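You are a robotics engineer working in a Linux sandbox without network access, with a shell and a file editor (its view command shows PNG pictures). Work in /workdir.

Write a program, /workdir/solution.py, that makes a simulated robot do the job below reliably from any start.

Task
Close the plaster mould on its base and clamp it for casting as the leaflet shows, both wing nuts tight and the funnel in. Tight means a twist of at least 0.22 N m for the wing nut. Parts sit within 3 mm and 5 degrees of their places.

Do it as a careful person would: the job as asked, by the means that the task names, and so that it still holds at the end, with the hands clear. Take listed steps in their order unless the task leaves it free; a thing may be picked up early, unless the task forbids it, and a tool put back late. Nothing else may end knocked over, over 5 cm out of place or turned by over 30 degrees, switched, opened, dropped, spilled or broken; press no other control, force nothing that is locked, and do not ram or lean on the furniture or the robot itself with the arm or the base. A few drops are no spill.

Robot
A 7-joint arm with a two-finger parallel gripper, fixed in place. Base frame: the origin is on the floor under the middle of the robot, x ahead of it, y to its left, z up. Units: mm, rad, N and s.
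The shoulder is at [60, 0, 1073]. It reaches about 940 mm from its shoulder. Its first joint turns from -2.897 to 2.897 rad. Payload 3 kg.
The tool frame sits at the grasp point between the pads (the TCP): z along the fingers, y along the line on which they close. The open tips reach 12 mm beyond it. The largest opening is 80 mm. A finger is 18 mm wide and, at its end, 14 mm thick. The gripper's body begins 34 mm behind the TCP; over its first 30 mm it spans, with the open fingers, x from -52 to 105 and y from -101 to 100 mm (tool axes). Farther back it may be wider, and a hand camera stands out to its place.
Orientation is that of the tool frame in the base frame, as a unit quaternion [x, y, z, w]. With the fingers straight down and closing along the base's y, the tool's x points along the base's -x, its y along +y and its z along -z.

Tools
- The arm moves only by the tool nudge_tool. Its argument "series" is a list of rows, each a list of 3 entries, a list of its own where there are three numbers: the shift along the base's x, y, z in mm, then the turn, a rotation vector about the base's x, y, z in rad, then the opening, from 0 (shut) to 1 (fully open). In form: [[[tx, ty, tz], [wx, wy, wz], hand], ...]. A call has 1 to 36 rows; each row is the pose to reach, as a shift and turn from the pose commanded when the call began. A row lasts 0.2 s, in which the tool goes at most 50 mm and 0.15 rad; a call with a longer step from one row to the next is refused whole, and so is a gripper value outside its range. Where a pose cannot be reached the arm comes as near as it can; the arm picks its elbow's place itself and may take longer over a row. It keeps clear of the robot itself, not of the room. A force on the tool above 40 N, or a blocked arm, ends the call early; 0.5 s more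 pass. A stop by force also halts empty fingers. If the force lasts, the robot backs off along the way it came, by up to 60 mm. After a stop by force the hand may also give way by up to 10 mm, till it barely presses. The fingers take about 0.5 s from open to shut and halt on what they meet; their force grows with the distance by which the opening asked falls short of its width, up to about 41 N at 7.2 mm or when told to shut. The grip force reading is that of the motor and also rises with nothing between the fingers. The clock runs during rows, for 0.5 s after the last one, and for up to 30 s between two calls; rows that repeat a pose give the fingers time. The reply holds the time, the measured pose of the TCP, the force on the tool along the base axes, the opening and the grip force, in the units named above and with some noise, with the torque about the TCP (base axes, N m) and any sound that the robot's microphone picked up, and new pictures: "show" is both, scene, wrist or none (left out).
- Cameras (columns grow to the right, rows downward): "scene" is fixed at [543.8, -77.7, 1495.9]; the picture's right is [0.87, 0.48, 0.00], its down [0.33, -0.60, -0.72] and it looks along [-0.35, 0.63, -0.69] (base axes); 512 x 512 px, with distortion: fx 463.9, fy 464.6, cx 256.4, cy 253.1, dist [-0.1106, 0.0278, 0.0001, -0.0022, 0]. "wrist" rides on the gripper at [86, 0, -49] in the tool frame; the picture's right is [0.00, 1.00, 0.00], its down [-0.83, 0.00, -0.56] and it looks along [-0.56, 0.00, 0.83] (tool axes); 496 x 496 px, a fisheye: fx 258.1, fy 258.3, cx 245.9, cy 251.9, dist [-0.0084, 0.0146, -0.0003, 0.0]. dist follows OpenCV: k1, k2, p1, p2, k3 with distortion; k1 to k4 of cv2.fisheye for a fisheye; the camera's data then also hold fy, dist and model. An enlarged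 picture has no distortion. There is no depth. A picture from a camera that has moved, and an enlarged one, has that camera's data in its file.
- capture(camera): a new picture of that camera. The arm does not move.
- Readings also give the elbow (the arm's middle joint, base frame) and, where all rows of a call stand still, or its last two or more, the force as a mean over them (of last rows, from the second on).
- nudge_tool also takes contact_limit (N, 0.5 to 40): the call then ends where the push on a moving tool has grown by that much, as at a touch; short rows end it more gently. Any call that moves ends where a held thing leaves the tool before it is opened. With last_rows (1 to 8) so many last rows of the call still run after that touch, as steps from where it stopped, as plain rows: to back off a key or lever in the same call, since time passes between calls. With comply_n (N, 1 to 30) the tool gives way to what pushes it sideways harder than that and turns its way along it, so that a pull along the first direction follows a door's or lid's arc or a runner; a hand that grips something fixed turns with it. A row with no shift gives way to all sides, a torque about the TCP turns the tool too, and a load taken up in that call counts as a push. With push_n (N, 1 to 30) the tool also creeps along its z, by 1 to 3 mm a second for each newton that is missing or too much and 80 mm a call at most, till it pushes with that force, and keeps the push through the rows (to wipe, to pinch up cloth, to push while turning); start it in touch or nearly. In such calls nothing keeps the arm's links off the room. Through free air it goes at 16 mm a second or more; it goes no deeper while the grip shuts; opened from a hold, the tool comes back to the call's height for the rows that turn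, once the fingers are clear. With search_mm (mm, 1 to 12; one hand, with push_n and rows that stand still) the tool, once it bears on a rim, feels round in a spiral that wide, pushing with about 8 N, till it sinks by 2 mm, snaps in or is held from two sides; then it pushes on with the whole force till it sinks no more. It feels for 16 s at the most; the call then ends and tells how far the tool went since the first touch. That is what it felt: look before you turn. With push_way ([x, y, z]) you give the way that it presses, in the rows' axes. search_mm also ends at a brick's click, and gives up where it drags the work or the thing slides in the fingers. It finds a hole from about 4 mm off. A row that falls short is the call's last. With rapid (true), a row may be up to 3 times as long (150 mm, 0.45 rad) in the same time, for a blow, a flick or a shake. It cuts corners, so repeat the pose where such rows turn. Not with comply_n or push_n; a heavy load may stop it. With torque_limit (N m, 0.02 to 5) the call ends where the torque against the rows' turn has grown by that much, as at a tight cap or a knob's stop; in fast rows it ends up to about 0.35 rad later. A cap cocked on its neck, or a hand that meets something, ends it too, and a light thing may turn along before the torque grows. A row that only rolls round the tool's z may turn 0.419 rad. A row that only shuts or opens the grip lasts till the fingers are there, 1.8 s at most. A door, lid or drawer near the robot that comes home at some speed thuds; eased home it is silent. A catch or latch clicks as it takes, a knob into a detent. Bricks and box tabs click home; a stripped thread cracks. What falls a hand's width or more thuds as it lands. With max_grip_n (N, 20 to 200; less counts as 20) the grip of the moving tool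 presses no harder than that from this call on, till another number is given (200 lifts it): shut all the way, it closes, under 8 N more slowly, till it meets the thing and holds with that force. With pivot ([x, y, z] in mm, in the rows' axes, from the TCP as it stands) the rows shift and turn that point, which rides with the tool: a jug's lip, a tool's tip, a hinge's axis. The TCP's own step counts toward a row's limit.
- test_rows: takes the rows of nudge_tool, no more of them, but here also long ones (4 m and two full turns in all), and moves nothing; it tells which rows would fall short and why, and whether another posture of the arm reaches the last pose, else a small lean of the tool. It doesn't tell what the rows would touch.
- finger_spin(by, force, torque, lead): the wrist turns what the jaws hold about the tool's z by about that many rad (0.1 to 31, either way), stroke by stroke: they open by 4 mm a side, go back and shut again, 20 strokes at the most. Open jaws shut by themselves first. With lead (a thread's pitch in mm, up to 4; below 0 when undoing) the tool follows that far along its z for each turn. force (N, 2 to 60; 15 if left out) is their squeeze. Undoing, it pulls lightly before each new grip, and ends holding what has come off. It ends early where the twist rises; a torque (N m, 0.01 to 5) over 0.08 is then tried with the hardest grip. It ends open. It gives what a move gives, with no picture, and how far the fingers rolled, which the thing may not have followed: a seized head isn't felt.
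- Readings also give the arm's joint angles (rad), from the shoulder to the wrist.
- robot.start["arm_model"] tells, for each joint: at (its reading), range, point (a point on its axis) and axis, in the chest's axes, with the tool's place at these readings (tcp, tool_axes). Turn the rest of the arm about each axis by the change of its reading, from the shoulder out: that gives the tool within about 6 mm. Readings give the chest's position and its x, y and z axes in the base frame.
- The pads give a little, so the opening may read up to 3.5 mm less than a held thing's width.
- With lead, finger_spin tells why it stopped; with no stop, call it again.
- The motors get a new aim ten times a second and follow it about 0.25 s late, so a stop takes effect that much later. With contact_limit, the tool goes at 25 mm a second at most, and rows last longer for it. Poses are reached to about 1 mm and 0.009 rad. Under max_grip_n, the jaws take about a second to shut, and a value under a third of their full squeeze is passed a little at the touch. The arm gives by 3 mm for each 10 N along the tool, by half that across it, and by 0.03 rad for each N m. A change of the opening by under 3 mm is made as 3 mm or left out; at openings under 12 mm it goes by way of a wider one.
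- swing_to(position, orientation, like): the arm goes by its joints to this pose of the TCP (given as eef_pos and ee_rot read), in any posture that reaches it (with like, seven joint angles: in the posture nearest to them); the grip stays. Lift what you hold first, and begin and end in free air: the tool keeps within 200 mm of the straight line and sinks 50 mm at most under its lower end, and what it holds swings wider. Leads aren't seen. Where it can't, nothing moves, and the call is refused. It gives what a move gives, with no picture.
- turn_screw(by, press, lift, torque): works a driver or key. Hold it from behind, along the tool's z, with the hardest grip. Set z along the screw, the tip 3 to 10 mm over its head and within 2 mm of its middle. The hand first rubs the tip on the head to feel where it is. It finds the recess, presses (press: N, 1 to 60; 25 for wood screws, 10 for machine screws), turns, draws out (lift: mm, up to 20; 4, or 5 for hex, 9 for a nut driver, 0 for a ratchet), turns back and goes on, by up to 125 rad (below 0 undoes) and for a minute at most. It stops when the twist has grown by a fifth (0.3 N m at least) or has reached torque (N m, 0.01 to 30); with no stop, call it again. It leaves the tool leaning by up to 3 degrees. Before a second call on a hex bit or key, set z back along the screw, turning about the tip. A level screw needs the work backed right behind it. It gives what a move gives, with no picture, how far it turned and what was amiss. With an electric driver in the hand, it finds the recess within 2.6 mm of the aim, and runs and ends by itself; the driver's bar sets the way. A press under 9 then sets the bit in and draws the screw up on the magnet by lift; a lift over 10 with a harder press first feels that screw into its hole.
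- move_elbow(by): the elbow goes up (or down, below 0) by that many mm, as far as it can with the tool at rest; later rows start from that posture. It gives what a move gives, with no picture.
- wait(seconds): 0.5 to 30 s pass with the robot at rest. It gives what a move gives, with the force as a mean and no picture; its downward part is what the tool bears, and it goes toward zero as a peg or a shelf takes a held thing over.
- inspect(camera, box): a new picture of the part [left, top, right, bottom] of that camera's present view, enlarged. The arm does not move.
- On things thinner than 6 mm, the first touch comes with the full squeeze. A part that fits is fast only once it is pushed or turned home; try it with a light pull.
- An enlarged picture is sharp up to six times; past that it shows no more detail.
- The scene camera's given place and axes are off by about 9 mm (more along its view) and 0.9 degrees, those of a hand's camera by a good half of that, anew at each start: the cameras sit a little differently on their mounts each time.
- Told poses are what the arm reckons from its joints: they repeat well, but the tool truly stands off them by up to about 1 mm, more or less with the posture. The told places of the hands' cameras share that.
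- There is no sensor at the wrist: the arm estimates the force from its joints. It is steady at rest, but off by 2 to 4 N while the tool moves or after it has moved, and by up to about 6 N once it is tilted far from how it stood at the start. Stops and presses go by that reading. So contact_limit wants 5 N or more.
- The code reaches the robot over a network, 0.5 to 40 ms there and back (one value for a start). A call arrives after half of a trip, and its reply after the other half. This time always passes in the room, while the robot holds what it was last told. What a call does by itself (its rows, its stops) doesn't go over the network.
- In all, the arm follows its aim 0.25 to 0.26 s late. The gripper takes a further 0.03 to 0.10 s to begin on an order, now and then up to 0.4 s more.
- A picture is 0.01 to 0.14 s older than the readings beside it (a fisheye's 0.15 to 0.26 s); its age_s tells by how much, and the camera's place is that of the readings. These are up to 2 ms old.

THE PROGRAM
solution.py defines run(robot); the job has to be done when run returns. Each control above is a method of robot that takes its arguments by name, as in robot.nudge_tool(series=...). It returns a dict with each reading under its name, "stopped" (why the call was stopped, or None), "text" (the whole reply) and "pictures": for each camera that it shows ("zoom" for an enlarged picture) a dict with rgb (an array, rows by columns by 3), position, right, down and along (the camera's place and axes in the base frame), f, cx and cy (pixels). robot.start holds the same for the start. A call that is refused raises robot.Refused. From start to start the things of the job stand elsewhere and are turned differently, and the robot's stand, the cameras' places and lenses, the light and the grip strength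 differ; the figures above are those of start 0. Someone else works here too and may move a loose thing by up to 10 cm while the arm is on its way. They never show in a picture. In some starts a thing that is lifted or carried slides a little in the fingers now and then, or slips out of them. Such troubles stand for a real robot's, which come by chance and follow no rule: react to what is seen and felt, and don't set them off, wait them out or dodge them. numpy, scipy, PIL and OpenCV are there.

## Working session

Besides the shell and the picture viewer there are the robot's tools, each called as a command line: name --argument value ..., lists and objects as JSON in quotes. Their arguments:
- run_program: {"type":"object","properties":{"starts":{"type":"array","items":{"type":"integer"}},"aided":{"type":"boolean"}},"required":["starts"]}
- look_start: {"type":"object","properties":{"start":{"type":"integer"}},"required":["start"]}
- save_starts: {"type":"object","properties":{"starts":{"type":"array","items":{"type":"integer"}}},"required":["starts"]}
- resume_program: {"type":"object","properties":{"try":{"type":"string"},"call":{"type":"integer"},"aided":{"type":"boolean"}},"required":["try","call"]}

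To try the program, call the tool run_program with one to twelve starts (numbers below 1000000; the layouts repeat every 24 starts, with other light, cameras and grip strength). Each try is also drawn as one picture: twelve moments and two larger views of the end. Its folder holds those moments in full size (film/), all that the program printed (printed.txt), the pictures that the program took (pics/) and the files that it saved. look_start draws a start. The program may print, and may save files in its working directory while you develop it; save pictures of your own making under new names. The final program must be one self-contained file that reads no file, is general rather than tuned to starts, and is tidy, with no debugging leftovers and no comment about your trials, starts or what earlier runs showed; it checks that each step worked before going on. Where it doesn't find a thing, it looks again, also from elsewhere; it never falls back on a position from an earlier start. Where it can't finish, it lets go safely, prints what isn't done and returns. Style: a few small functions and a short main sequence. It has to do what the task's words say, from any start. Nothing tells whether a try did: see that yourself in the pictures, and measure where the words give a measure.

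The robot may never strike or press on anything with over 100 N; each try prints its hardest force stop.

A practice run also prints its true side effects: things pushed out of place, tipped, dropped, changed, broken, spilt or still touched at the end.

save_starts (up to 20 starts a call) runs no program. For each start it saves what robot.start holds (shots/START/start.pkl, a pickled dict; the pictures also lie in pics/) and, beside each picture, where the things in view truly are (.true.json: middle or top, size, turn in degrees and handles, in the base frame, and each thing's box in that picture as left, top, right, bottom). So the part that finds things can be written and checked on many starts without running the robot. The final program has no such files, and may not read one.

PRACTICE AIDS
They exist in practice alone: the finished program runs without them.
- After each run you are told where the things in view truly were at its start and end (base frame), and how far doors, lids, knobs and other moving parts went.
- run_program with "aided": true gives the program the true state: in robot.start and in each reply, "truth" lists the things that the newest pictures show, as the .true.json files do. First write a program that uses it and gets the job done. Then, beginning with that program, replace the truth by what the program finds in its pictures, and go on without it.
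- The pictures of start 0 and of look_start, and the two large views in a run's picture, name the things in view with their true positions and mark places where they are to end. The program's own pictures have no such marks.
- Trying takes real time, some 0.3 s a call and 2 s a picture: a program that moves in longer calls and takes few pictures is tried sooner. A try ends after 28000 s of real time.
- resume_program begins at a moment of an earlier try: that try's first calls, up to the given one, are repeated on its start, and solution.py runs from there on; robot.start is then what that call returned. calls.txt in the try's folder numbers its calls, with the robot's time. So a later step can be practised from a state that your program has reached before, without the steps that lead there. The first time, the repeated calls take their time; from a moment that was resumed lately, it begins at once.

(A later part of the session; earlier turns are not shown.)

```bash
cd /workdir && cat src/a_geom.py src/b_parts.py
```

```text
"""Closes the plaster mould on its base and clamps it, in the order of the leaflet.

Every part has a small solid model. Its edges are matched with those in the pictures, on the
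table, in the fingers and on the mould, and each step is checked before the next one begins.
Units are mm, rad and N; a pose is a 4 x 4 matrix.
"""
from collections import namedtuple
from contextlib import contextmanager
from dataclasses import dataclass
from functools import lru_cache
from itertools import cycle, islice, product

import cv2
import numpy as np
from numpy.linalg import inv, norm
from scipy import fft
from scipy.spatial.transform import Rotation

DEG = np.pi / 180


class Trouble(Exception):
    """A step did not work."""


# ---------------------------------------------------------------- poses

def pose(x=0.0, y=0.0, z=0.0, rx=0.0, ry=0.0, rz=0.0):
    T = np.eye(4)
    T[:3, :3] = Rotation.from_rotvec([rx, ry, rz]).as_matrix()
    T[:3, 3] = x, y, z
    return T


def apply(T, points):
    return np.asarray(points, float) @ T[:3, :3].T + T[:3, 3]


def turn_of(T):
    return Rotation.from_matrix(T[:3, :3]).as_rotvec()


def heading(T):
    return np.arctan2(T[1, 0], T[0, 0])


def wrapped(angle, period=2 * np.pi):
    return (angle + period / 2) % period - period / 2


def nudged(T, shift=(0, 0, 0), turn=(0, 0, 0)):
    """The pose shifted, and turned about its own origin, in the room's axes."""
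    return pose(*T[:3, 3] + shift, *turn) @ pose(*-T[:3, 3]) @ T


def tilt(T, up=1):
    """The angle between the pose's z axis and straight up (or down, for -1)."""
    return np.arccos(np.clip(up * T[2, 2], -1, 1))


def righted(T, left=0.0, up=1):
    """The pose turned the shortest way till only so much of its tilt is left."""
    return nudged(T, turn=unit(np.cross(T[:3, 2], [0, 0, up])) * max(0, tilt(T, up) - left))


def apart(A, B):
    """The distance (mm) and the angle (degrees) between two poses."""
    return norm(A[:3, 3] - B[:3, 3]), norm(turn_of(A @ inv(B))) / DEG


def unit(v):
    return v / np.maximum(norm(v, axis=-1, keepdims=True), 1e-9)


# ---------------------------------------------------------------- solid models

def line(a, b):
    """Points along a straight edge, each with its direction."""
    a, b = np.array(a, float), np.array(b, float)
    n = max(2, int(norm(b - a) / (2 + norm(b - a) / 60)))
    points = a + (np.arange(n)[:, None] + 0.5) / n * (b - a)
    return np.hstack([points, np.tile(unit(b - a), (n, 1))])


class Prism:
    """A convex outline of (u, z) corners, drawn out along a level axis: y if u is x, or x if u is y."""

    def __init__(self, corners, span, along=1):
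        self.corners, self.span, self.along = np.array(corners, float), span, along
        inward = unit(np.roll(self.corners, -1, 0) - self.corners)[:, ::-1] * [-1, 1]
        self.inward = inward * np.sign(inward[0] @ (self.corners.mean(0) - self.corners[0]))
        self.offset = (self.inward * self.corners).sum(1)

    def depth(self, P):
        depth = np.minimum(P[..., self.along] - self.span[0], self.span[1] - P[..., self.along])
        for (a, b), offset in zip(self.inward, self.offset):
            depth = np.minimum(depth, a * P[..., 1 - self.along] + b * P[..., 2] - offset)
        return depth

    def creases(self):
        near, far = (np.insert(self.corners, self.along, end, axis=1) for end in self.span)
        return np.vstack([line(a, b) for a, b in (*zip(near, far), *zip(near, np.roll(near, 1, 0)),
                                                  *zip(far, np.roll(far, 1, 0)))])

    def outline(self, eye):
        return []


def box(x, y, z):
    return Prism([(x[0], z[0]), (x[1], z[0]), (x[1], z[1]), (x[0], z[1])], sorted(y))


class Round:
    """A body of revolution about an upright axis; its profile is a list of (z, radius)."""

    def __init__(self, *profile, x=0.0):
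        self.z, self.r = np.array(profile, float).T
        self.x = x

    def depth(self, P):
        side = np.interp(P[..., 2], self.z, self.r) - np.hypot(P[..., 0] - self.x, P[..., 1])
        return np.minimum(side, np.minimum(P[..., 2] - self.z[0], self.z[-1] - P[..., 2]))

    def creases(self):
        a = [np.linspace(0, 2 * np.pi, int(16 + 2 * r), endpoint=False) + 0.04 for r in self.r]
        return np.vstack([np.c_[self.x + r * np.cos(t), r * np.sin(t), z + 0 * t, -np.sin(t), np.cos(t), 0 * t]
                          for z, r, t in zip(self.z, self.r, a)])

    def outline(self, eye):
        lines, away = [], np.hypot(eye[0] - self.x, eye[1])
        for z0, r0, z1, r1 in zip(self.z, self.r, self.z[1:], self.r[1:]):
            cos = (r0 + (eye[2] - z0) * (r1 - r0) / max(z1 - z0, 1e-6)) / max(away, 1e-6)
            if z1 - z0 > 3 and abs(cos) < 0.95:
                for t in np.arctan2(eye[1], eye[0] - self.x) + np.array([1, -1]) * np.arccos(cos):
                    lines.append(line(*[[self.x + r * np.cos(t), r * np.sin(t), z] for z, r in ((z0, r0), (z1, r1))]))
        return lines


class Shape:
    """Solids less holes, with the edges that a picture can show."""

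    def __init__(self, solids, holes=(), drawn=()):
        self.solids, self.holes = solids, holes
        edges = np.vstack([s.creases() for s in (*solids, *holes)])
        u = unit(np.cross(edges[:, 3:], [0.48, 0.6, 0.64]))
        v = np.cross(edges[:, 3:], u)
        share = np.mean([self.depth(edges[:, :3] + 0.4 * (np.cos(t) * u + np.sin(t) * v)) > 0
                         for t in np.arange(36) * 10 * DEG], axis=0)
        self.creases = np.vstack([edges[(abs(share - 0.5) > 0.07) & (abs(share - 0.5) < 0.42)], *drawn])
        self.skin = np.vstack([edges] + [e for s in solids for eye in np.eye(3)[:2] * 1e4 for e in s.outline(eye)])[:, :3]
        self.skin = self.skin[self.depth(self.skin) > -0.1]
        self.low, self.high = self.skin.min(0), self.skin.max(0)
        self.middle, self.radius = (self.low + self.high) / 2, norm(self.high - self.low) / 2
        cloud = np.random.default_rng(0).uniform(self.low, self.high, (1500, 3))
        self.core = cloud[self.depth(cloud) > 1][:150]

    def depth(self, P):
        """How far inside the points lie; below 0 outside."""
        inside = np.max([s.depth(P) for s in self.solids], axis=0)
        return np.min([inside] + [-h.depth(P) for h in self.holes], axis=0)

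    def depth_of_box(self, P):
        return np.minimum(P - self.low, self.high - P).min(-1)

    def edges(self, eye):
        return np.vstack([self.creases] + [e for s in self.solids for e in s.outline(eye)])

    def hides(self, eye, points, slack=0.0):
        """Which of the points it hides from the eye."""
        ray = eye - points
        ray = np.where(abs(ray) < 1e-6, 1e-6, ray)
        ends = np.sort([(self.low - slack - 0.5 - points) / ray, (self.high + slack + 0.5 - points) / ray], axis=0)
        first, last = np.maximum(ends[0].max(1), 0), np.minimum(ends[1].min(1), 1)
        hidden = first < last
        t = first[hidden, None] + (last - first)[hidden, None] * np.linspace(0.02, 1, 40) ** 1.5
        hidden[hidden] = (self.depth(points[hidden, None] + t[..., None] * ray[hidden, None]) > 0.2 - slack).any(1)
        return hidden


def gap(a, where_a, b, where_b):
    """About how far apart two shapes are, 30 at the most; below 0 where they overlap."""
    least = 30.0
    for one, other, T in ((a, b, inv(where_b) @ where_a), (b, a, inv(where_a) @ where_b)):
        if other.depth_of_box(apply(T, one.middle)) < -one.radius - least:
            break
        P = apply(T, one.skin)
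        P = P[other.depth_of_box(P) > -least]
        least = min(least, -other.depth(P).max(initial=-least))
    return least


def lowest(shape, T):
    return apply(T, shape.skin)[:, 2].min()


def stood(shape, T):
    """The pose, shifted so that the shape's middle is over the origin and its lowest point on z = 0."""
    return pose(*-apply(T, shape.middle)[:2], -lowest(shape, T)) @ T


# ---------------------------------------------------------------- the parts, each standing on z = 0

def bore(radius, height, x=0.0):
    return Round((-1, radius), (0, radius), (height, radius), (height + 1, radius), x=x)


TABLE, SLAB, STUD_X, SHOULDER_Z, STUD_TOP = 750, 18, 78, 125, 152
STUD = (-3, 7), (0, 7), (SHOULDER_Z, 7), (SHOULDER_Z + 0.01, 3.9), (STUD_TOP - 1, 3.9), (STUD_TOP, 2.9)
CAVITY = (19.51, 21), (34, 26.4), (48, 27.7), (64, 24.5), (80, 15), (90, 11.5), (100, 13)
PARTING = (0, 24.6), (19.5, 24.6), *CAVITY, (100.01, 28.75), (105, 29.75)
WING = (8, 2.4), (18.6, 9), (20, 20), (17.6, 23), (12.9, 23), (8, 12)

BASE = Shape([box((-100, 100), (-85, 85), (-SLAB, -1.8)), Round((-3, 6), (0, 6), (5.5, 6), (7, 4.5)),
              Round(*STUD, x=-STUD_X), Round(*STUD, x=STUD_X)])
PLUG = Shape([Round((0, 24), (18, 24), (18.01, 15), (21, 13))], [bore(6.5, 7)])
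HALF = Shape([box((-52, 52), (0, 42), (0, 105))], [Round((-1, 24.6), *PARTING, (106, 29.75))],
             [line((s * r0, 0, z0), (s * r1, 0, z1)) for (z0, r0), (z1, r1) in zip(PARTING, PARTING[1:]) for s in (1, -1)])
YOKE = Shape([box((-8, 8), (-51.5, 51.5), (0, 47))],
             [box((-20, 20), (-42.5, 42.5), (-12, 33)), Prism([(-46, -1), (46, -1), (42.5, 9), (-42.5, 9)], (-20, 20), 0)],
             [line((x, a * s, za), (x, b * s, zb)) for x in (-8, 8) for s in (1, -1)
              for a, za, b, zb in ((0, 33, 42.5, 33), (42.5, 33, 42.5, 9))])
COLLAR = Shape([Round((0, 26.5), (1.5, 28), (24.5, 28), (26, 26.5))], [bore(12.4, 26)])
BAR = Shape([box((-95, 95), (-19, 19), (0, 16))], [bore(4.75, 16, -STUD_X), bore(10, 16), bore(4.75, 16, STUD_X)])
NUT = Shape([Round((0, 9), (11, 9), (12, 8))] + [Prism(np.multiply(WING, (s, 1)), (-2, 2)) for s in (1, -1)],
            [bore(4.25, 12)])
FUNNEL = Shape([Round((-24, 8), (-0.01, 9.4), (0, 14), (2.8, 14), (2.81, 9.25), (28, 28), (40, 28))],
               [Round((4, 6.3), (28, 25.3), (40, 25.3), (41, 25.3))])
REST = Shape([box((-80, 80), (-22, 22), (0, 30))])
LEAFLET = Shape([Prism([(-97, 0), (96, 0), (53, 265)], (-210, 210), 0)], [],
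                [line((x0, 150 * up0 - 97, 265 * up0), (x1, 150 * up1 - 97, 265 * up1)) for x0, up0, x1, up1 in (
                    (-201, 0.325, 201, 0.325), (-201, 0.615, 201, 0.615), (84, 0.05, 165, 0.05), (84, 0.275, 165, 0.275),
                    (84, 0.05, 84, 0.275), (165, 0.05, 165, 0.275))])


@lru_cache
def fingers(opening):
    """Both fingers in the tool's axes."""
    return Shape([Prism([(s * (opening / 2 + y), z) for y, z in outline], (-half, half), 0) for s in (1, -1)
                  for half, outline in ((9, ((0, 12), (14, 12), (14, -6), (0, -6))),
                                        (10.5, ((1, -6), (15, -6), (27, -24), (27, -34), (10, -34))))])


# The dark faces of the fingers, 40 mm apart, as the hand camera sees them.
PADS = Shape([box((-9.6, 8.4), (s * 20.1, s * 29.5), (-4.85, 10.55)) for s in (1, -1)])
PALM = Shape([box((-22, 22), (-102, 102), (-50, -34)), box((-30, 30), (-104, 104), (-105, -50)),
              box((-43, 43), (-90, 90), (-150, -100)), Round((-280, 49), (-150, 49)),
              box((-52, -28), (-18, 18), (-86, -44))])
CAMERA = Shape([Prism([(72, -50), (93, -44), (106, -62), (106, -76), (72, -76)], (-14, 14)),
                box((25, 85), (-6, 6), (-96, -60))])
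# The wrist's housing, with x towards the forearm.
WRIST = Shape([Prism([(88 + 46 * np.sin(a), -207 + 46 * np.cos(a)) for a in np.arange(15, 360, 30) * DEG], (-45, 122))])
DOWN = pose(rx=np.pi)


def tool_at(point, towards, pitch=0.0):
    """Fingers down at a point, the camera's side turned to a heading; a pitch below 0 lowers the camera."""
    return pose(*point, rz=towards) @ DOWN @ pose(ry=pitch)


# The tool's pose on the part before the jaws shut, and after: a part that is taken askew turns into line with them.
Grip = namedtuple("Grip", "start tool width opening cost")


def grips(width, play, points, headings, pitches=(0, 12, -12, 24, -24, 36, -36), cost=0.0):
    """Ways to hold an upright part; a pitched hand is raised so that its fingertips come no lower."""
    found = []
    for (i, point), towards, pitch in product(enumerate(points), headings, np.multiply(pitches, DEG)):
        tool = pose(z=9 * abs(np.sin(pitch)) + 12 * np.cos(pitch) - 12) @ tool_at(point, towards * DEG, pitch)
        found.append(Grip(tool, tool, width, width + 2 * play, cost + abs(pitch) / (8 * DEG) + i / 2))
    return found


def leaning(plain, leans, play):
    """The grips with the hand leant sideways, to reach farther."""
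    return [Grip(grip.tool @ pose(rx=side * lean * DEG), grip.tool, grip.width, min(78, grip.width + 2 * play), grip.cost + lean / 3)
            for grip in plain for lean in leans for side in (1, -1)]


def bite(shape, tool, width):
    """How much of the pads bears on the shape when they shut to this width: 1 if both bear fully."""
    pad = np.array(list(product(np.linspace(-9, 8, 10), [width / 2 - 2.5], np.linspace(-4, 10.5, 8))))
    return min(np.mean(shape.depth(apply(tool, pad * [1, side, 1])) > 0) for side in (1, -1))


def pinch(kind, where, waist, side, pitch, lean, skew=0.0, tip=0.0, aside=0.0, along=0.0, back=0.0):
    """A grip across a waist of a part that lies anyhow; None if the waist is steep or the hand does not fit round it.

    The hand leans by a share of the waist's slope; it may also start askew, tipped and off centre, and take less of the part.
    """
    point, axis, width = waist
    across, opening = where[:3, :3] @ axis, min(78, round(width + 14 + 28 * abs(skew) + 2 * abs(aside)))
    slope, level = np.arcsin(np.clip(across[2], -1, 1)), unit(across * [1, 1, 0])
    if abs(slope) > 0.5:
        return None
    tool = tool_at(apply(where, point), np.arctan2(level[1], level[0]) + side * np.pi / 2, pitch * DEG)
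    tool = nudged(tool, along * np.cross(level, Z) + back * Z, lean * slope * np.cross(level, Z))
    lift = max(0, lowest(kind.shape, where) + 1.2 - lowest(fingers(opening), tool @ pose(rx=tip)))
    start = inv(where) @ nudged(tool, aside * level + lift * Z, skew * Z) @ pose(rx=tip)
    hand = [(PALM, start), (CAMERA, start)] + [(fingers(opening), start @ pose(z=-way)) for way in (0, 12)]
    if lift > 9 or any(gap(*part, kind.shape, np.eye(4)) < 1 for part in hand):
        return None
    cost = abs(pitch) / 25 + lift / 6 + 4 * abs(slope) * (2 - lean) + 6 * (abs(skew) + abs(tip))
    return Grip(start, inv(where) @ pose(z=lift) @ tool, width, opening, cost + (abs(aside) + abs(along) + back) / 8)


@lru_cache
def pinches(kind, up):
    """The plain ways to hold a fallen part, given which way is up in its own axes."""
    where = pose(0, 0, 0, *Rotation.align_vectors([Z], [up])[0].as_rotvec())
    found = (pinch(kind, where, waist, side, pitch, lean) for waist in kind.waists for side in (1, -1)
             for pitch in range(-35, 56, 10) for lean in ((0, 1) if abs(np.dot(up, waist[1])) > 0.08 else (1,)))
    return [grip for grip in found if grip]


def diameters(z, width):
    return [((0, 0, z), (np.cos(a * DEG), np.sin(a * DEG), 0), width) for a in range(0, 180, 15)]


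# Colours are ranges of hue (degrees), saturation and brightness (the table's is 1).
WHITE, SLATE = ((-180, 180), (0, 0.22), (0.3, 9)), ((-180, 180), (0, 0.35), (0, 0.68))
RED, BLUE = ((-20, 15), (0.3, 1), (0.1, 9)), ((-175, -115), (0.25, 1), (0.05, 9))
WOOD, BRASS = ((10, 50), (0.24, 0.75), (0.1, 9)), ((18, 65), (0.5, 1), (0.1, 9))
ROUND, X, Y, Z = range(0, 360, 15), *np.eye(3)


@dataclass(eq=False)
class Kind:
    name: str
    shape: Shape
    colour: tuple
    turns: list             # the headings that are searched
    grips: list = ()        # those that can set the part in its place
    rough_grips: list = ()  # those that can only fetch it
    waists: list = ()       # (point, axis, width) to pinch it by when it has fallen over
    rocks: float = 0        # the tilt from which it still settles upright
    falls: list = ()        # the turns about x and y to search when a white part has fallen


base = Kind("base", BASE, SLATE, range(0, 180, 3))
leaflet = Kind("leaflet", LEAFLET, WHITE, np.arange(-30, 31, 1.5))
rest = Kind("rest", REST, WOOD, range(0, 180, 3))
plug = Kind("plug", PLUG, WHITE, [0], grips(48, 5, [(0, 0, 14.5)], ROUND),
            leaning(grips(48, 5, [(0, 0, 18.5)], ROUND, (0, 24), 4), (9,), 8), diameters(13, 48) + [((0, 0, 10), Z, 21)], 30,
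            [(turn, 0) for turn in (20, 40, 65, 90, 150, 180)])
SIDES = grips(42, 10, [(23, 21, 87), (-23, 21, 87)], (0, 180), cost=6)
half = Kind("mould half", HALF, WHITE, range(0, 360, 5), grips(34, 9, [(0, 25, 99)], (0, 180), (0,)),
            SIDES + leaning(SIDES, (9, 18, 26), 18), [((x, 21, 80), Y, 42) for x in (30, -30)] + [((x, 2, 54), X, 26) for x in (39, -39)],
            12, [(turn, 0) for turn in (18, -18, 75, -75, 90, -90, -105)] + [(0, turn) for turn in (15, -15, 90, -90)])
yoke = Kind("yoke", YOKE, RED, range(0, 180, 5), grips(16, 6, [(0, 33, 47), (0, -33, 47)], (90, 270)),
            leaning(grips(16, 6, [(0, 0, 42)], (90, 270), cost=3), (0, 10), 9),
            [((0, y, z), Y, 9) for y in (47, -47) for z in (17, 21)]
            + [((0, y, 40), axis, width) for axis, width in ((X, 16), (Z, 14)) for y in (0, 28, -28)], 9)
collar = Kind("collar", COLLAR, WHITE, [0], grips(56, 5, [(0, 0, 19.5)], ROUND),
              leaning(grips(56, 5, [(0, 0, 22)], ROUND, (0, 24), 4), (9,), 8), diameters(16, 56) + [((0, 0, 13), Z, 26)], 30,
              [(turn, 0) for turn in (20, 40, 65, 90)])
bar = Kind("bar", BAR, WOOD, np.arange(0, 180, 2.5), grips(38, 4, [(x, 0, 14.5) for x in (0, 20, -20, 40, -40)], (0, 180)),
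           grips(38, 4, [(x, 0, 14.5) for x in (60, -60, 78, -78)], (0, 180), cost=3),
           [((x, 0, 10), Y, 38) for x in (0, 40, -40, 78, -78)] + [((0, y, 8), Z, 16) for y in (12, -12)], 60)
nut = Kind("wing nut", NUT, BRASS, range(0, 180, 10), grips(40, 5, [(0, 0, 21)], (90, 270), (0,)),
           grips(40, 5, [(0, 0, 21)], (90, 270)) + grips(18, 4, [(0, 0, 14)], (0, 180, 25, -25, 155, 205)),
           [((0, 0, 16), X, 40), ((0, 0, 12), Y, 18), ((0, 0, 9), Z, 18)], 24)
funnel = Kind("funnel", FUNNEL, BLUE, [0], grips(56, 5, [(0, 0, 38)], ROUND), [], diameters(34, 56) + diameters(-13, 17.5))

# A step's place is in the base's axes: x along the studs, y towards the leaflet. The part is checked from its hover.
Step = namedtuple("Step", "name kind place hover")
BAR_TOP, NUT_START, THREAD = 142, 149.4, 1.25
STEPS = [Step("foot plug", plug, pose(), pose(z=22)),
         Step("rear half", half, pose(), pose(0, 12, 28)),
         Step("front half", half, pose(rz=np.pi), pose(0, -20, 28)),
         Step("first yoke", yoke, pose(41, 0, 72.5), pose(z=48)),
         Step("second yoke", yoke, pose(-41, 0, 72.5), pose(z=48)),
         Step("collar", collar, pose(z=100), pose(z=28)),
         Step("clamp bar", bar, pose(z=126), pose(0, -45, 43)),
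         Step("first wing nut", nut, pose(-STUD_X, 0, NUT_START), pose(z=15)),
         Step("second wing nut", nut, pose(STUD_X, 0, NUT_START), pose(z=15)),
         Step("funnel", funnel, pose(z=BAR_TOP), pose(z=36))]
```

```bash
cd /workdir && cat src/c_view.py src/c_search.py src/d_arm.py
```

```text
# ---------------------------------------------------------------- pictures

class View:
    """A picture, its camera's pose, and the bodies known to be in the way, each as (shape, pose)."""

    def __init__(self, picture, camera, white, tool=None, opening=0):
        self.data, self.camera, self.tool, self.clear_side = picture, camera, tool, np.array([0, 0, 1])
        self.blockers = self.hand = [] if tool is None else [(fingers(round(opening)), tool)]
        if tool is not None:
            self.clear_side = np.cross(*apply(inv(camera) @ tool, [(22, 50, -32), (22, -50, -32)]))
        self.image = (picture["rgb"] / white).astype(np.float32)
        hue, saturation, value = np.moveaxis(cv2.cvtColor(cv2.blur(self.image, (3, 3)), cv2.COLOR_RGB2HSV), -1, 0)
        self.hsv = wrapped(hue, 360), saturation, value / np.percentile(value[::4, ::4], 90)
        grain = self.image - cv2.GaussianBlur(self.image, (0, 0), 1.5)
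        self.grain = float(np.clip(np.percentile(abs(grain[::3, ::3]), 45), 0.5, 3))

    def pixels(self, P):
        """Pixels of points given in the camera's axes."""
        return project(self.data, P)

    def sample(self, image, pixels):
        x, y = np.moveaxis(pixels.astype(np.float32), -1, 0)
        return cv2.remap(image, x, y, cv2.INTER_LINEAR, borderMode=cv2.BORDER_REPLICATE)

    def shows(self, P):
        size = np.array(self.image.shape[1::-1])
        inside = (abs(self.pixels(P) - size / 2) < size / 2 - 4).all(-1)
        return inside & (P[..., 2] > 0.4 * norm(P, axis=-1)) & (P @ self.clear_side > 0)

    def tinted(self, colour):
        """1 where the picture has this colour."""
        return np.all([(low <= v) & (v <= high) for v, (low, high) in zip(self.hsv, colour)], axis=0).astype(np.float32)

    def uncovered(self, points, T):
        """Those of the points, at the pose T in the camera's axes, that nothing else hides."""
        points = points[self.shows(apply(T, points[:, :3]))]
        for other, where in self.blockers:
            to_other = inv(where) @ self.camera
            points = points[~other.hides(to_other[:3, 3], apply(to_other @ T, points[:, :3]), slack=0.8)]
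        return points

    def visible_edges(self, shape, T):
        eye = inv(T)[:3, 3]
        edges = self.uncovered(shape.edges(eye), T)
        return edges[~shape.hides(eye, edges[:, :3])]

    def match(self, edges, T, reach):
        """For each edge point: the picture's edge near it, the normal, mm per pixel, and how clear it is."""
        P = apply(T, edges[:, :3])
        at = self.pixels(P)
        along = self.pixels(P + edges[:, 3:] @ T[:3, :3].T) - at
        normal = unit(along)[:, ::-1] * [1, -1]
        across = unit(np.cross(P, edges[:, 3:] @ T[:3, :3].T))
        scale = 1 / np.maximum(abs(((self.pixels(P + across) - at) * normal).sum(1)), 1e-3)
        span = np.clip(reach / scale, 1.5, 60)
        steps = np.arange(-int(span.max()) - 5, int(span.max()) + 6)
        strip = np.mean([self.sample(self.image, (at + k * along)[:, None] + steps[:, None] * normal[:, None])
                         for k in np.linspace(-1.2, 1.2, 7)], axis=0)
        slope = strip[:, 5:-3] - strip[:, 3:-5]
        sharp = np.minimum(norm(slope, axis=2), norm(slope - (strip[:, 8:] - strip[:, 6:-2]
                                                              + strip[:, 2:-6] - strip[:, :-8]) / 2, axis=2))
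        slope, steps = norm(slope, axis=2), steps[5:-5]
        left, mid, right = slope[:, :-2], slope[:, 1:-1], slope[:, 2:]
        clear = sharp[:, 1:-1] ** 2 / (sharp[:, 1:-1] ** 2 + (5 * self.grain) ** 2) * ((mid >= left) & (mid > right))
        merit = clear * (1 + 0.1 * np.log1p(mid)) * np.maximum(1 - (steps / (span[:, None] + 1)) ** 2, 0)
        i = np.arange(len(P)), merit.argmax(1)
        shift = steps[i[1]] + (right[i] - left[i]) / np.maximum(2 * (2 * mid[i] - left[i] - right[i]), 1e-3) * (merit[i] > 0)
        return at + shift[:, None] * normal, normal, scale, clear[i] * (merit[i] > 0)


def colour_cast(picture):
    """The colour that the light and the camera give to the white table."""
    pixels = picture["rgb"].reshape(-1, 3)
    pixels = pixels[pixels.max(1) < 252]
    low, high = np.percentile(pixels.sum(1), (65, 90))
    white = np.median(pixels[(pixels.sum(1) >= low) & (pixels.sum(1) <= high)], axis=0)
    return white / white.mean()


def told_pose(picture):
    axes = Rotation.from_matrix(np.c_[picture["right"], picture["down"], picture["along"]])
    return pose(*picture["position"], *axes.as_rotvec())


def project(camera, P):
    x, y, z = np.moveaxis(P, -1, 0)
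    k = camera.get("dist", np.zeros(5))
    if camera.get("model") == "fisheye":
        r = np.maximum(np.hypot(x, y), 1e-9)
        t = np.arctan2(r, z)
        gain = t * np.polyval([k[3], k[2], k[1], k[0], 1], t * t) / r
        a, b = x * gain, y * gain
    else:
        x, y = x / np.maximum(z, 1), y / np.maximum(z, 1)
        r2 = x * x + y * y
        gain = np.polyval([k[4], k[1], k[0], 1], np.minimum(r2, 2))
        a = x * gain + 2 * k[2] * x * y + k[3] * (r2 + 2 * x * x)
        b = y * gain + 2 * k[3] * x * y + k[2] * (r2 + 2 * y * y)
    return np.stack([camera["f"] * a + camera["cx"], camera.get("fy", camera["f"]) * b + camera["cy"]], -1)


def fit(links, spread, reaches=(6, 4, 3, 2, 1.2, 0.8)):
    """Finds the numbers x that lay the models' edges on those of the pictures.

    A link is (view, shape, function of x that gives the shape's pose in the camera's axes);
    spread tells how far from 0 each number is expected. Returns x and the share of edges found.
    """
    spread = np.array(spread, float)
    x, support = np.zeros(len(spread)), 0.0
    for reach in reaches:
        terms = []
        for view, shape, where in links:
            edges = view.visible_edges(shape, where(x))
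            if len(edges) > 5:
                terms.append((view, where, edges[:, :3], *view.match(edges, where(x), reach)))
        if not terms:
            return x, 0.0
        scale, clear = (np.concatenate([t[i] for t in terms]) for i in (5, 6))

        def misses(x):
            return np.concatenate([((view.pixels(apply(where(x), P)) - at) * normal).sum(1)
                                   for view, where, P, at, normal, *_ in terms]) * scale

        J = np.array([misses(x + 1e-3 * s) - misses(x) for s in np.diag(spread)]).T / 1e-3
        start, step = misses(x), np.zeros(len(x))
        for width in (1.0, 0.6, 0.4, 0.3, 0.25):
            miss = start + J @ step
            weight = clear / (1 + (miss / (width * reach + 0.3 * scale)) ** 2) ** 2 / (0.3 * reach + 0.3 + scale) ** 2
            step -= np.linalg.solve(J.T * weight @ J + np.eye(len(x)), J.T * weight @ miss + x / spread + step)
        x = x + step * spread
        support = np.mean(clear * np.exp(-((start + J @ step) / (0.4 + 0.7 * scale)) ** 2))
    return x, support


def edge_field(view, tint, plane, grid):
    """The picture's edges as if they lay in a plane: strength up to 1, and the direction doubled."""
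    P = apply(inv(view.camera) @ plane, grid)
    at = view.pixels(P)
    flat = cv2.GaussianBlur(view.sample(view.image, at), (0, 0), 0.8)
    slope = cv2.Sobel(flat, -1, 1, 0, scale=1 / 8) + 1j * cv2.Sobel(flat, -1, 0, 1, scale=1 / 8)
    field = (slope ** 2).sum(2)
    field /= cv2.dilate(abs(field), np.ones((5, 5))) + (1.2 * view.grain) ** 2
    field *= view.shows(P) * cv2.dilate(view.sample(tint, at), np.ones((5, 5)))
    field = np.dstack([field.real, field.imag])
    return cv2.GaussianBlur(field, (0, 0), 1.0) - cv2.GaussianBlur(field, (0, 0), 3.0)


def search(views, kind, centre, reach, lying=None):
    """Yields poses round a centre, within reach (x, y), those first where the level edges fit the pictures best."""
    turns, lying = (kind.turns, np.eye(4)) if lying is None else (range(0, 360, 10), stood(kind.shape, lying))
    edges = kind.shape.edges(inv(lying)[:3, 2] * 1e4)
    level = np.hstack([apply(lying, edges[:, :3]), edges[:, 3:] @ lying[:3, :3].T])
    level, tints = level[abs(level[:, 5]) < 0.35], [view.tinted(kind.colour) for view in views]
    cell = np.clip(np.sqrt(2 * kind.shape.radius) / 6, 1.2, 4)
    rim = int(norm(level[:, :2], axis=1).max() / cell) + 2
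    nx, ny = (int(r / cell) for r in reach)
    grid = np.dstack(np.meshgrid(np.arange(-nx - rim, nx + rim + 1), np.arange(-ny - rim, ny + rim + 1), [0])) * cell
    size = [cv2.getOptimalDFTSize(n) for n in grid.shape[:2]]
    layers, scores, turns = [], [], np.multiply(turns, DEG)
    while len(level):
        top = level[:, 2] > level[:, 2].max() - 3.1
        if top.sum() > 12:
            plane = centre @ pose(z=level[top, 2].mean())
            field = sum(edge_field(view, tint, plane, grid) for view, tint in zip(views, tints))
            layers.append((level[top], fft.fft2(field[..., 0] + 1j * field[..., 1], size)))
        level = level[~top]
    for turn in turns:
        total = 0
        for edges, spectrum in layers:
            stencil = np.zeros(size, np.complex64)
            x, y = np.rint(apply(pose(rz=turn), edges[:, :3])[:, :2] / cell).astype(int).T + rim
            np.add.at(stencil, (y, x), -((edges[:, 3] + 1j * edges[:, 4]) * np.exp(1j * turn)) ** 2)
            total = total + spectrum * fft.fft2(stencil).conj()
        scores.append(fft.ifft2(total).real[:2 * ny + 1, :2 * nx + 1])
    scores = np.array(scores)
    for _ in range(300):
        k, i, j = np.unravel_index(scores.argmax(), scores.shape)
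        yield centre @ pose((j - nx) * cell, (i - ny) * cell, rz=turns[k]) @ lying
        scores[np.cos(turns - turns[k]) > 0.96, max(i - 3, 0):i + 4, max(j - 3, 0):j + 4] -= 1e3


def patches(view, kind, known):
    """Where the picture has the part's colour, apart from the known things that have it too."""
    tint = view.tinted(kind.colour)
    for thing in (thing for thing in known if thing.kind.colour is kind.colour or thing.kind is leaflet):
        P = apply(inv(view.camera) @ thing.pose, thing.kind.shape.skin)
        if view.shows(P).any():
            cv2.fillConvexPoly(tint, cv2.convexHull(view.pixels(P[P[:, 2] > 0.3 * norm(P, axis=1)]).astype(np.int32)), 0)
    return cv2.GaussianBlur(tint, (0, 0), 1.2)


def tumble(views, kind, centre, reach, known):
    """Yields poses turned anyhow, those first that lie best within the pictures' patches of the part's colour."""
    rng, tints = np.random.default_rng(0), [patches(view, kind, known) for view in views]

    def votes(points):
        seen = [apply(inv(view.camera), points) for view in views]
        total = sum(view.shows(P) * view.sample(tint, view.pixels(P)) for view, tint, P in zip(views, tints, seen))
        total *= points[..., 2] > TABLE - 1
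        for thing in known:
            P = apply(inv(thing.pose), points)
            near = (total > 0) & (thing.kind.shape.depth_of_box(P) > 0)
            total[near] *= thing.kind.shape.depth(P[near]) < 1
        return total

    seeds = apply(centre, rng.uniform(-np.array(reach), reach, (600, 600, 3)))
    at = seeds.reshape(-1, 3)[np.argsort(-votes(seeds).ravel() - rng.random(360000))[:500]]
    body = np.vstack([rng.choice(kind.shape.core, 25), rng.choice(kind.shape.skin, 45) * 0.96 + 0.04 * kind.shape.middle])
    body -= kind.shape.middle
    turns, scores = Rotation.random(len(at), random_state=0).as_matrix(), np.zeros(len(at))
    for size in np.geomspace(1, 0.06, 70):
        new_turns = Rotation.from_rotvec(rng.normal(0, 0.8 * size, at.shape)).as_matrix() @ turns
        new_at = at + rng.normal(0, 0.25 * kind.shape.radius * size, at.shape)
        new_scores = votes(new_at[:, None] + body @ new_turns.transpose(0, 2, 1)).mean(1)
        better = new_scores > scores
        turns[better], at[better], scores[better] = new_turns[better], new_at[better], new_scores[better]
    for i in np.argsort(-scores):
        yield pose(*at[i], *Rotation.from_matrix(turns[i]).as_rotvec()) @ pose(*-kind.shape.middle)


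LEVEL = 4, 4, 0.01, 1e-4, 1e-4, 0.08


def refine(views, kind, guess, spread=LEVEL, reaches=None):
    """Fits a pose near a guess; returns it with a score, from 0 to 1, for its edges and its colour."""
    x, support = fit([(v, kind.shape, lambda x, v=v: inv(v.camera) @ nudged(guess, x[:3], x[3:])) for v in views],
                     spread, reaches or np.geomspace(spread[0] + 1.5, 1.2, 4))
    found, tints, seen = nudged(guess, x[:3], x[3:]), [0.7] * 5, 0
    for view in views:
        T = inv(view.camera) @ found
        core = view.uncovered(kind.shape.core, T)
        seen += len(view.visible_edges(kind.shape, T))
        if len(core):
            tints.extend(view.sample(view.tinted(kind.colour), view.pixels(apply(T, core))[None])[0])
    return found, support * min(1, 1.4 * np.mean(tints)) * min(1, 6 * seen / len(kind.shape.creases))


# ---------------------------------------------------------------- the arm

class Arm:
    def __init__(self, robot):
        self.robot = robot
        self.note(robot.start)
        self.aim, self.opening = self.pose, min(robot.start["gripper_width"], 80)
        self.shoulder = np.add(robot.start["chest position"], robot.start["arm_model"]["point"][1])

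    def note(self, reply):
        self.width, self.stop = reply["gripper_width"], reply.get("stopped") or ""
        self.pose = pose(*reply["eef_pos"], *Rotation.from_quat(reply["ee_rot"]).as_rotvec())

    def bearing(self, T):
        return np.arctan2(*(T[:2, 3] - self.shoulder[:2])[::-1])

    def twist(self, T):
        """How far the hand, if set upright, is turned from 'camera towards the robot'."""
        return (heading(righted(T, up=-1)) - self.bearing(T) - 45 * DEG) % (2 * np.pi) - 135 * DEG

    def posture(self, T):
        """The reach to spare, and the side from which the forearm joins the wrist, as an angle about the tool's z."""
        to_shoulder = self.shoulder - T[:3, 3] + 207 * T[:3, 2]
        x, y, z = to_shoulder @ T[:3, :3]
        span = np.hypot(np.hypot(x, y) - 88, z)
        x, y, _ = (to_shoulder / 2 + [0, 0, np.sqrt(max(360 ** 2 - span ** 2 / 4, 0))]) @ T[:3, :3]
        return 712 - span, np.arctan2(y, x)

    def leeway(self, T):
        """The reach (mm) and the twist (degrees) that the arm has to spare."""
        spare, forearm = self.posture(T)
        twist, added = self.twist(T) / DEG - 45, wrapped(forearm - self.twist(T)) / DEG
        return spare, min(151 - abs(twist + added), 163 - abs(twist), 70 - abs(added))

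    def strain(self, T):
        """0 for an easy pose, more near the limits of reach and twist, infinite beyond them."""
        spare, slack = self.leeway(T)
        return np.inf if min(spare, slack) < 0 else max(0, 3 - spare / 8) + max(0, 3 - slack / 5)

    def wrists(self, T):
        """The two poses between which the wrist's housing may stand, as the arm picks its elbow's place itself."""
        spare, forearm = self.posture(T)
        return [T @ pose(rz=forearm + side * np.clip(spare / 300, 0.05, 0.45)) for side in (1, -1)]

    def within_reach(self, T):
        """The pose, drawn in towards the shoulder if need be."""
        return pose(*unit((self.shoulder - T[:3, 3]) * [1, 1, 0]) * 1.2 * max(0, 4 - self.posture(T)[0])) @ T

    def path(self, start, end, step=40, turn_step=0.13):
        """Poses along a straight line, turning the way that the wrist allows."""
        swing = self.bearing(end) + self.twist(end) - self.bearing(start) - self.twist(start)
        lean, shift = turn_of(pose(rz=-swing) @ end @ inv(start)), end[:3, 3] - start[:3, 3]
        n = int(max(norm(shift) / step, (abs(swing) + norm(lean)) / turn_step)) + 1
        return [nudged(nudged(start, turn=s * lean), s * shift, (0, 0, s * swing)) for s in np.arange(1, n + 1) / n]

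    def follow(self, poses, **limits):
        """Moves through the poses; tells whether it got to the last one."""
        for leg in (poses[i:i + 36] for i in range(0, len(poses), 36)):
            rows = [[(T[:3, 3] - self.aim[:3, 3]).tolist(), turn_of(T @ inv(self.aim)).tolist(), float(self.opening) / 80]
                    for T in leg]
            self.note(self.robot.nudge_tool(series=rows, **limits))
            if not self.stop and np.greater(apart(self.pose, leg[-1]), (8, 4)).any():
                self.stop = "the arm fell short"
            self.aim = self.pose if self.stop else leg[-1]
            if "left the tool" in self.stop and not self.opening:
                raise Trouble("the part slipped out of the fingers")
            if self.stop:
                return False
        return True

    def move(self, target, step=40, **limits):
        """A straight move. Open fingers that brush past a thing may report it as lost; the move then goes on."""
        for _ in range(3):
            if self.follow(self.path(self.aim, target, step) + [target], **limits):
                return True
            if "left the tool" not in self.stop:
                break
        return False

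    def go(self, target, step=10, **limits):
        """A short, exact move: it makes up for how far the tool now stands off its aim."""
        return self.move(target @ inv(self.pose) @ self.aim, step, **limits)

    def rise(self, height, step=20, **limits):
        return self.move(self.within_reach(pose(z=height) @ self.aim), step, **limits)

    def jaws(self, opening):
        self.opening = opening
        self.follow([self.aim] * 3)
```

```bash
cd /workdir && cat src/e_cell.py
```

```text
# ---------------------------------------------------------------- what is where

SURE, CERTAIN = 0.45, 0.62
FINE = 7, 5, 3, 2, 1.2, 0.8
CLOSE = 3, 3, 1, 0.003, 0.003, 0.06
ROUGH = 8, 8, 12, 0.02, 0.02, 0.08
LOOSE = 4, 4, 4, 0.15, 0.15, 0.15


class Thing:
    """A part that has been found. Its place is its pose on its carrier, or on the table if there is none.

    Its step is the one it has served for, and its stops are the spots where it has been put down.
    """

    def __init__(self, kind, where):
        self.kind, self.carrier, self.place, self.step, self.stops = kind, None, where, None, []

    @property
    def pose(self):
        return self.carrier.pose @ self.place if self.carrier else self.place

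    @property
    def middle(self):
        return apply(self.pose, self.kind.shape.middle)

    @property
    def upright(self):
        return tilt(self.pose) < 6 * DEG

    def put(self, where, carrier=None):
        self.carrier, self.place = carrier, inv(carrier.pose) @ where if carrier else where

    @contextmanager
    def supposed_at(self, where):
        before = self.carrier, self.place
        self.put(where)
        yield
        self.carrier, self.place = before

    def corners(self, margin=0):
        low, high = self.kind.shape.low - margin, self.kind.shape.high + margin
        return apply(self.pose, [np.where([i & 1, i & 2, i & 4], high, low) for i in range(8)])


class Cell:
    """The arm, its camera and the things round it. Snags are poses that the hand could not get to."""

    def __init__(self, robot):
        self.robot, self.arm, self.lens = robot, Arm(robot), robot.start["pictures"]["wrist"]
        self.mount = self.told_mount = inv(self.arm.pose) @ told_pose(self.lens)
        self.things, self.snags, self.base, self.white, self.last_seen = [], [], None, None, None

    def all(self, kind):
        return [thing for thing in self.things if thing.kind is kind]

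    def loose(self):
        return [thing for thing in self.things if thing.kind.grips and not thing.step]

    def held(self):
        return [thing for thing in self.things if thing.carrier is self.arm]

    def bodies(self, *skipped):
        return [(thing.kind.shape, thing.pose) for thing in self.things if thing not in skipped]

    def lose(self, thing):
        """Forgets where the thing is, so that it will be looked for."""
        self.last_seen = thing.middle
        self.things.remove(thing)

    def look(self, points=None):
        """A picture from the hand; enlarged to the points, if they are given."""
        if points is None:
            picture = self.robot.capture(camera="wrist")["pictures"]["wrist"]
        else:
            pixels = np.clip(project(self.lens, apply(inv(self.arm.pose @ self.mount), points)), 60, 440)
            middle, size = (pixels.max(0) + pixels.min(0)) / 2, np.clip(np.ptp(pixels, axis=0).max() / 2 + 12, 42, 130)
            middle = np.clip(middle, size + 20, 476 - size)
            picture = self.robot.inspect(camera="wrist", box=[int(n) for n in (*middle - size, *middle + size)])
            picture = picture["pictures"]["zoom"]
        tool = told_pose(picture) @ inv(self.told_mount)
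        tool[:3, 3] = self.arm.pose[:3, 3]
        self.arm.pose = tool
        self.white = colour_cast(picture) if self.base is None else self.white
        return View(picture, tool @ self.mount, self.white, tool, self.arm.width)

    def seeing(self, views, *skipped):
        for view in views:
            view.blockers = view.hand + self.bodies(*skipped)
        return views

    def best_fit(self, views, kind, guesses, spread=LEVEL, skipped=(), count=8):
        """The best pose, with its score, that the first guesses lead to; none may lie inside another thing."""
        core = kind.shape.core[kind.shape.core[:, 2] > 0] if kind is funnel else kind.shape.core

        def free(T):
            return all(np.mean(shape.depth(apply(inv(where) @ T, core)) > 1.5) < 0.04 for shape, where in self.bodies(*skipped))

        fits = [refine(self.seeing(views, *skipped), kind, T, spread) for T in islice(filter(free, guesses), count)]
        return max((f for f in fits if free(f[0])), key=lambda f: f[1], default=(None, 0))

    def spot(self, views, kind, centre, reach, spread=LEVEL, skipped=(), least=SURE):
        """The pose of a part of this kind that stands near the centre, or None."""
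        found, score = self.best_fit(views, kind, search(views, kind, centre, reach), spread, skipped)
        return found if score > least else None

    def measure(self, views, thing, spread=CLOSE):
        """Corrects the pose of an upright thing that has hardly moved; tells whether the pictures bear it out."""
        found, score = refine(self.seeing(views, thing), thing.kind, righted(thing.pose), spread, FINE)
        if score > SURE:
            thing.put(found, thing.carrier)
        return score > SURE

    def room(self, tool, opening, skipped=(), load=()):
        """The least gap between the hand, with its load, and anything else."""
        hand = [(PALM, tool), (CAMERA, tool)] + [(WRIST, T) for T in self.arm.wrists(tool)]
        hand += [(shape, tool @ held) for shape, held in load]
        above_table = min(lowest(*part) for part in hand) - TABLE
        hand.append((fingers(round(opening)), pose(z=5) @ tool))
        return min([above_table] + [gap(*part, *body) for part in hand for body in self.bodies(*skipped)])

    def travel(self, target):
        """Goes across to the target with the hand not far from upright, rising as far as it takes to leave room."""
        arm, held = self.arm, self.held()
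        load, opening = [(thing.kind.shape, thing.place) for thing in held], max(arm.width, arm.opening)
        height, step = (arm.aim[2, 3], 30) if held else (max(arm.aim[2, 3], target[2, 3]), 40)
        stations, poses = [arm.aim, righted(arm.aim, 25 * DEG, -1), righted(target, 25 * DEG, -1), target], [arm.aim]
        if apart(arm.aim, target)[1] < 20:
            stations = [arm.aim, target]

        def lifted(T):
            return arm.within_reach(pose(z=height - T[2, 3]) @ T)

        for T in (T for leg in zip(stations, stations[1:]) for T in arm.path(*leg, step - 8)):
            while height < TABLE + 380 and self.room(lifted(T), opening, held, load) < 12:
                height += 15
            for corner in lifted(poses[-1]), lifted(T):
                if max(apart(poses[-1], corner)) > 0.01:
                    poses += arm.path(poses[-1], corner, step, 0.14)
        if not arm.follow(poses[1:] + arm.path(poses[-1], target, step) + [target]):
            self.snags.append(target)
            raise Trouble(f"the arm did not get through ({arm.stop})")


# ---------------------------------------------------------------- finding things

STOCK = (leaflet, 1), (bar, 1), (rest, 1), (half, 2), (yoke, 2), (collar, 1), (plug, 1), (funnel, 1), (nut, 2)
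LOOKOUTS = [tool_at((x, y, z), towards * DEG) for x, y, z, towards in (
    (0, -30, 300, -90), (-250, -40, 280, -90), (250, -40, 280, -90), (-150, 70, 290, 180), (150, 70, 290, 0),
    (-200, 60, 240, -90), (200, 60, 240, -90), (0, 40, 260, 0), (-200, -90, 220, 0), (200, -90, 220, 180))]


def level_pose(point, towards, z=TABLE + SLAB):
    return pose(point[0], point[1], z, rz=towards)


def views_from(cell, lookouts, points=None):
    for lookout in lookouts:
        if cell.arm.strain(lookout) < np.inf:
            cell.travel(lookout)
            yield cell.look(points)


def find_base(cell):
    """Looks for the base in the scene picture and from above; its y axis is to point away from the robot."""
    arm, scene = cell.arm, cell.robot.start["pictures"]["scene"]

    def facing(T):
        return level_pose(T[:, 3], heading(T) + np.pi * (T[:2, 1] @ (T[:2, 3] - arm.shoulder[:2]) < 0))

    cell.things, cell.base, scene = [], None, View(scene, told_pose(scene), colour_cast(scene))
    guesses = (T for T in search([scene], base, level_pose(arm.shoulder, 0), (800, 800))
               if 450 < norm(T[:2, 3] - arm.shoulder[:2]) < 800)
    guess, _ = cell.best_fit([scene], base, guesses, ROUGH, count=25)
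    around = [level_pose(arm.shoulder, turn * DEG) @ pose(y=560) for turn in (-45, -90, 0, -135)]
    arm.rise(max(0, TABLE + 310 - arm.pose[2, 3]))
    for centre in around if guess is None else [facing(guess)] + around:
        cell.travel(centre @ LOOKOUTS[0])
        views = [cell.look()]
        found, score = max((cell.best_fit(views, base, search(views, base, centre @ pose(z=z), (280, 250)), ROUGH)
                            for z in (0, -8, 8, -16, 16)), key=lambda fitted: fitted[1])
        if score > SURE:
            cell.base = Thing(base, facing(found))
            cell.things.append(cell.base)
            return
    raise Trouble("the base was not found")


def fit_pads(view, mount):
    """The camera's pose on the hand, shifted so that the finger pads are seen where they are."""
    starts = [mount @ pose(*shift) for shift in product((0, -5, 5), (0, -5, 5), (0, -7, 7, -14, 14))]
    fits = [(*fit([(view, PADS, lambda x: inv(pose(*x) @ start))], [4] * 3, (6, 4, 3, 2, 1)), start) for start in starts]
    x, _, start = max(fits, key=lambda fitted: fitted[1])
    return pose(*x) @ start


def fit_mount(pad_view, views, mount, slab):
    """Fits the camera's pose on the hand together with that of the base; returns a score and both poses."""
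    spread = [2, 2, 3, 0.01, 0.01, 0.01, 6, 6, 2, 0.02, 0.01] + [0.4, 0.4, 0.4, 0.001, 0.001, 0.001] * len(views)
    for reaches in (16, 12, 9, 6, 4), (8, 5, 3, 2, 1.2), (2, 1.2, 0.8, 0.6):
        links = [(pad_view, PADS, lambda x: inv(mount @ pose(*x[:6])) @ pose(*mount[:3, 3] * x[10]))]
        for i, view in enumerate(views):
            view.camera = view.tool @ mount
            links.append((view, BASE, lambda x, tool=view.tool, i=11 + 6 * i: inv(
                tool @ pose(*x[i:i + 6]) @ mount @ pose(*x[:6])) @ slab @ pose(*x[6:9], rz=x[9])))
        x, support = fit(links, spread, reaches)
        mount, slab = mount @ pose(*x[:6]), slab @ pose(*x[6:9], rz=x[9])
    return support, mount, slab


def calibrate(cell):
    """Finds how the camera sits on the hand, from the finger pads and from the base seen from four sides."""
    cell.arm.jaws(40)
    pad_view = cell.look(apply(cell.arm.pose, [[0, -34, 3], [0, 34, 3]]))
    pad_view.blockers, cell.arm.opening = [], 20
    views = list(views_from(cell, [cell.base.pose @ tool_at((0, 0, 60), towards * DEG, pitch * DEG) @ pose(50, 0, -165)
                                   for towards, pitch in ((-150, 10), (-90, -20), (0, 15), (80, 0))], cell.base.corners()))
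    mount, best = fit_pads(pad_view, cell.mount), (0, cell.mount, cell.base.pose)
    slab = pad_view.tool @ mount @ inv(pad_view.camera) @ cell.base.pose
    for x, y in product((0, -9, 9), repeat=2):
        if best[0] < 0.74:
            fitted = fit_mount(pad_view, views, mount, level_pose(slab[:, 3], heading(slab)) @ pose(x, y))
            best = max(best, fitted, key=lambda fitted: fitted[0])
    support, cell.mount, cell.base.place = best
    if support < CERTAIN:
        raise Trouble("the pictures of the base do not agree")


def survey(cell):
    """Looks from more and more places for the things as they are set out, on the table and on the rest."""
    views, table = [], cell.base.pose @ pose(z=-SLAB)
    for view in views_from(cell, [cell.base.pose @ lookout for lookout in LOOKOUTS]):
        views.append(view)
        for kind, count in STOCK if len(views) >= 3 else ():
            if kind in (nut, funnel):
                grounds = [(holder.pose @ pose(z=30), (80, 16), LEVEL, [holder]) for holder in cell.all(rest)]
            else:
                grounds = [(table @ pose(y=320), (130, 100), LEVEL, (), 0.35) if kind is leaflet else (table, (420, 260))]
            for ground in grounds * (count - len(cell.all(kind))):
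                found = cell.spot(views, kind, *ground)
                if found is not None:
                    cell.things.append(Thing(kind, found))
        if len(cell.things) > sum(count for _, count in STOCK):
            break
    cell.last_seen = table[:3, 3]


def vantages(cell, point, heights):
    """Three poses of the hand from which the camera sees the point from different sides, as freely as may be."""
    arm, ring, options = cell.arm, point + 12 * np.array([X, -X, Y, -Y]), []
    for towards in np.arange(0, 360, 30) * DEG:
        poses = [arm.within_reach(tool_at(point, towards) @ pose(15, 0, -height)) for height in heights]
        for T in [T for T in poses if arm.strain(T) < np.inf and cell.room(T, 60) > 15][:1]:
            eye = (T @ cell.mount)[:3, 3]
            hidden = [shape.hides(apply(inv(where), eye), apply(inv(where), ring)) for shape, where in cell.bodies()]
            options.append((np.any(hidden, axis=0).mean(), towards, T))
    chosen = []
    for _ in range(3):
        chosen += sorted(options, key=lambda o: o[0] + sum(max(0, np.cos(o[1] - c[1])) for c in chosen))[:1]
    return sorted((T for *_, T in chosen), key=arm.twist)


def refind_base(cell):
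    """Measures the base from three sides; it may have been pushed or turned, with all that stands on it."""
    before, fits = cell.base.pose, []
    views = list(views_from(cell, vantages(cell, cell.base.middle, (200, 260))))
    for guess in [before, *islice(search(views, base, before, (120, 120)), 12)] if views else []:
        with cell.base.supposed_at(guess @ pose(rz=np.pi * (apart(guess, before)[1] > 90))):
            fits.append(refine(cell.seeing(views, cell.base), base, cell.base.pose, CLOSE, FINE))
    found, score = max(fits, key=lambda fitted: fitted[1], default=(None, 0))
    if score < SURE:
        raise Trouble("the base is not seen")
    cell.base.put(found)


def fit_anyhow(cell, views, kind, centre, reach):
    """Poses and scores, the best first, for a part within reach of the centre that may have come to lie in any way."""
    grounds = [nudged(centre, (0, 0, z - centre[2, 3])) for z in TABLE + np.array([0, SLAB, SLAB + 105])
               if abs(z - centre[2, 3]) < reach[2] + kind.shape.radius]
    ways = [None] + [pose(rx=rx * DEG, ry=ry * DEG) for rx, ry in kind.falls]
    sources = [(search(views, kind, ground, reach[:2], way), 4) for ground in grounds for way in ways]
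    sources.append(([cell.base.pose @ step.place for step in STEPS if step.kind is kind], 2))
    if kind.colour is not WHITE:
        sources.append((tumble(views, kind, centre, reach, cell.things), 30))
    fits = [cell.best_fit(views, kind, guesses, LOOSE, count=count) for guesses, count in sources]
    return sorted((f for f in fits if f[1]), key=lambda f: 0.1 * (tilt(f[0]) > 120 * DEG) - f[1])


def suspects(cell, views, kind, centre, reach):
    """Up to three different poses that far pictures suggest for a part: by its colour, or by its edges if it is white."""
    chosen = []
    for T in ((T for T, _ in fit_anyhow(cell, views, kind, centre, reach)) if kind.colour is WHITE
              else tumble(views, kind, centre, reach, cell.things)):
        if len(chosen) < 3 and all(norm(Thing(kind, T).middle - other.middle) > 35 for other in chosen):
            chosen.append(Thing(kind, T))
    return chosen


def seek(cell, kind):
    """Finds a part that has got away: first round where it was last seen, then on the whole table."""
    near, towards = np.append(cell.last_seen[:2], TABLE + 10), heading(cell.base.pose)
    cell.arm.opening = 70
    if norm(near[:2] - cell.base.middle[:2]) < 130:
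        refind_base(cell)
    for point, reach, lookouts in ((near, (160, 160, 100), vantages(cell, near, (250, 300))),
                                   (cell.base.middle, (420, 240, 100), [cell.base.pose @ T for T in LOOKOUTS[:7]])):
        for thing in suspects(cell, list(views_from(cell, lookouts)), kind, level_pose(point, towards, TABLE + 90), reach):
            views = list(views_from(cell, vantages(cell, thing.middle, (120, 170, 220, 280)), thing.corners(12)))
            fits = fit_anyhow(cell, views, kind, pose(*thing.middle), [15 + kind.shape.radius / 2] * 3) if views else []
            for found in [found for found, score in fits if score > CERTAIN][:1]:
                if kind in (bar, collar) and tilt(found) > np.pi / 2:
                    found = found @ pose(z=kind.shape.high[2], rx=np.pi)
                cell.things.append(Thing(kind, pose(z=max(0, TABLE - lowest(kind.shape, found))) @ found))
                return
    raise Trouble(f"the {kind.name} is not found")
```

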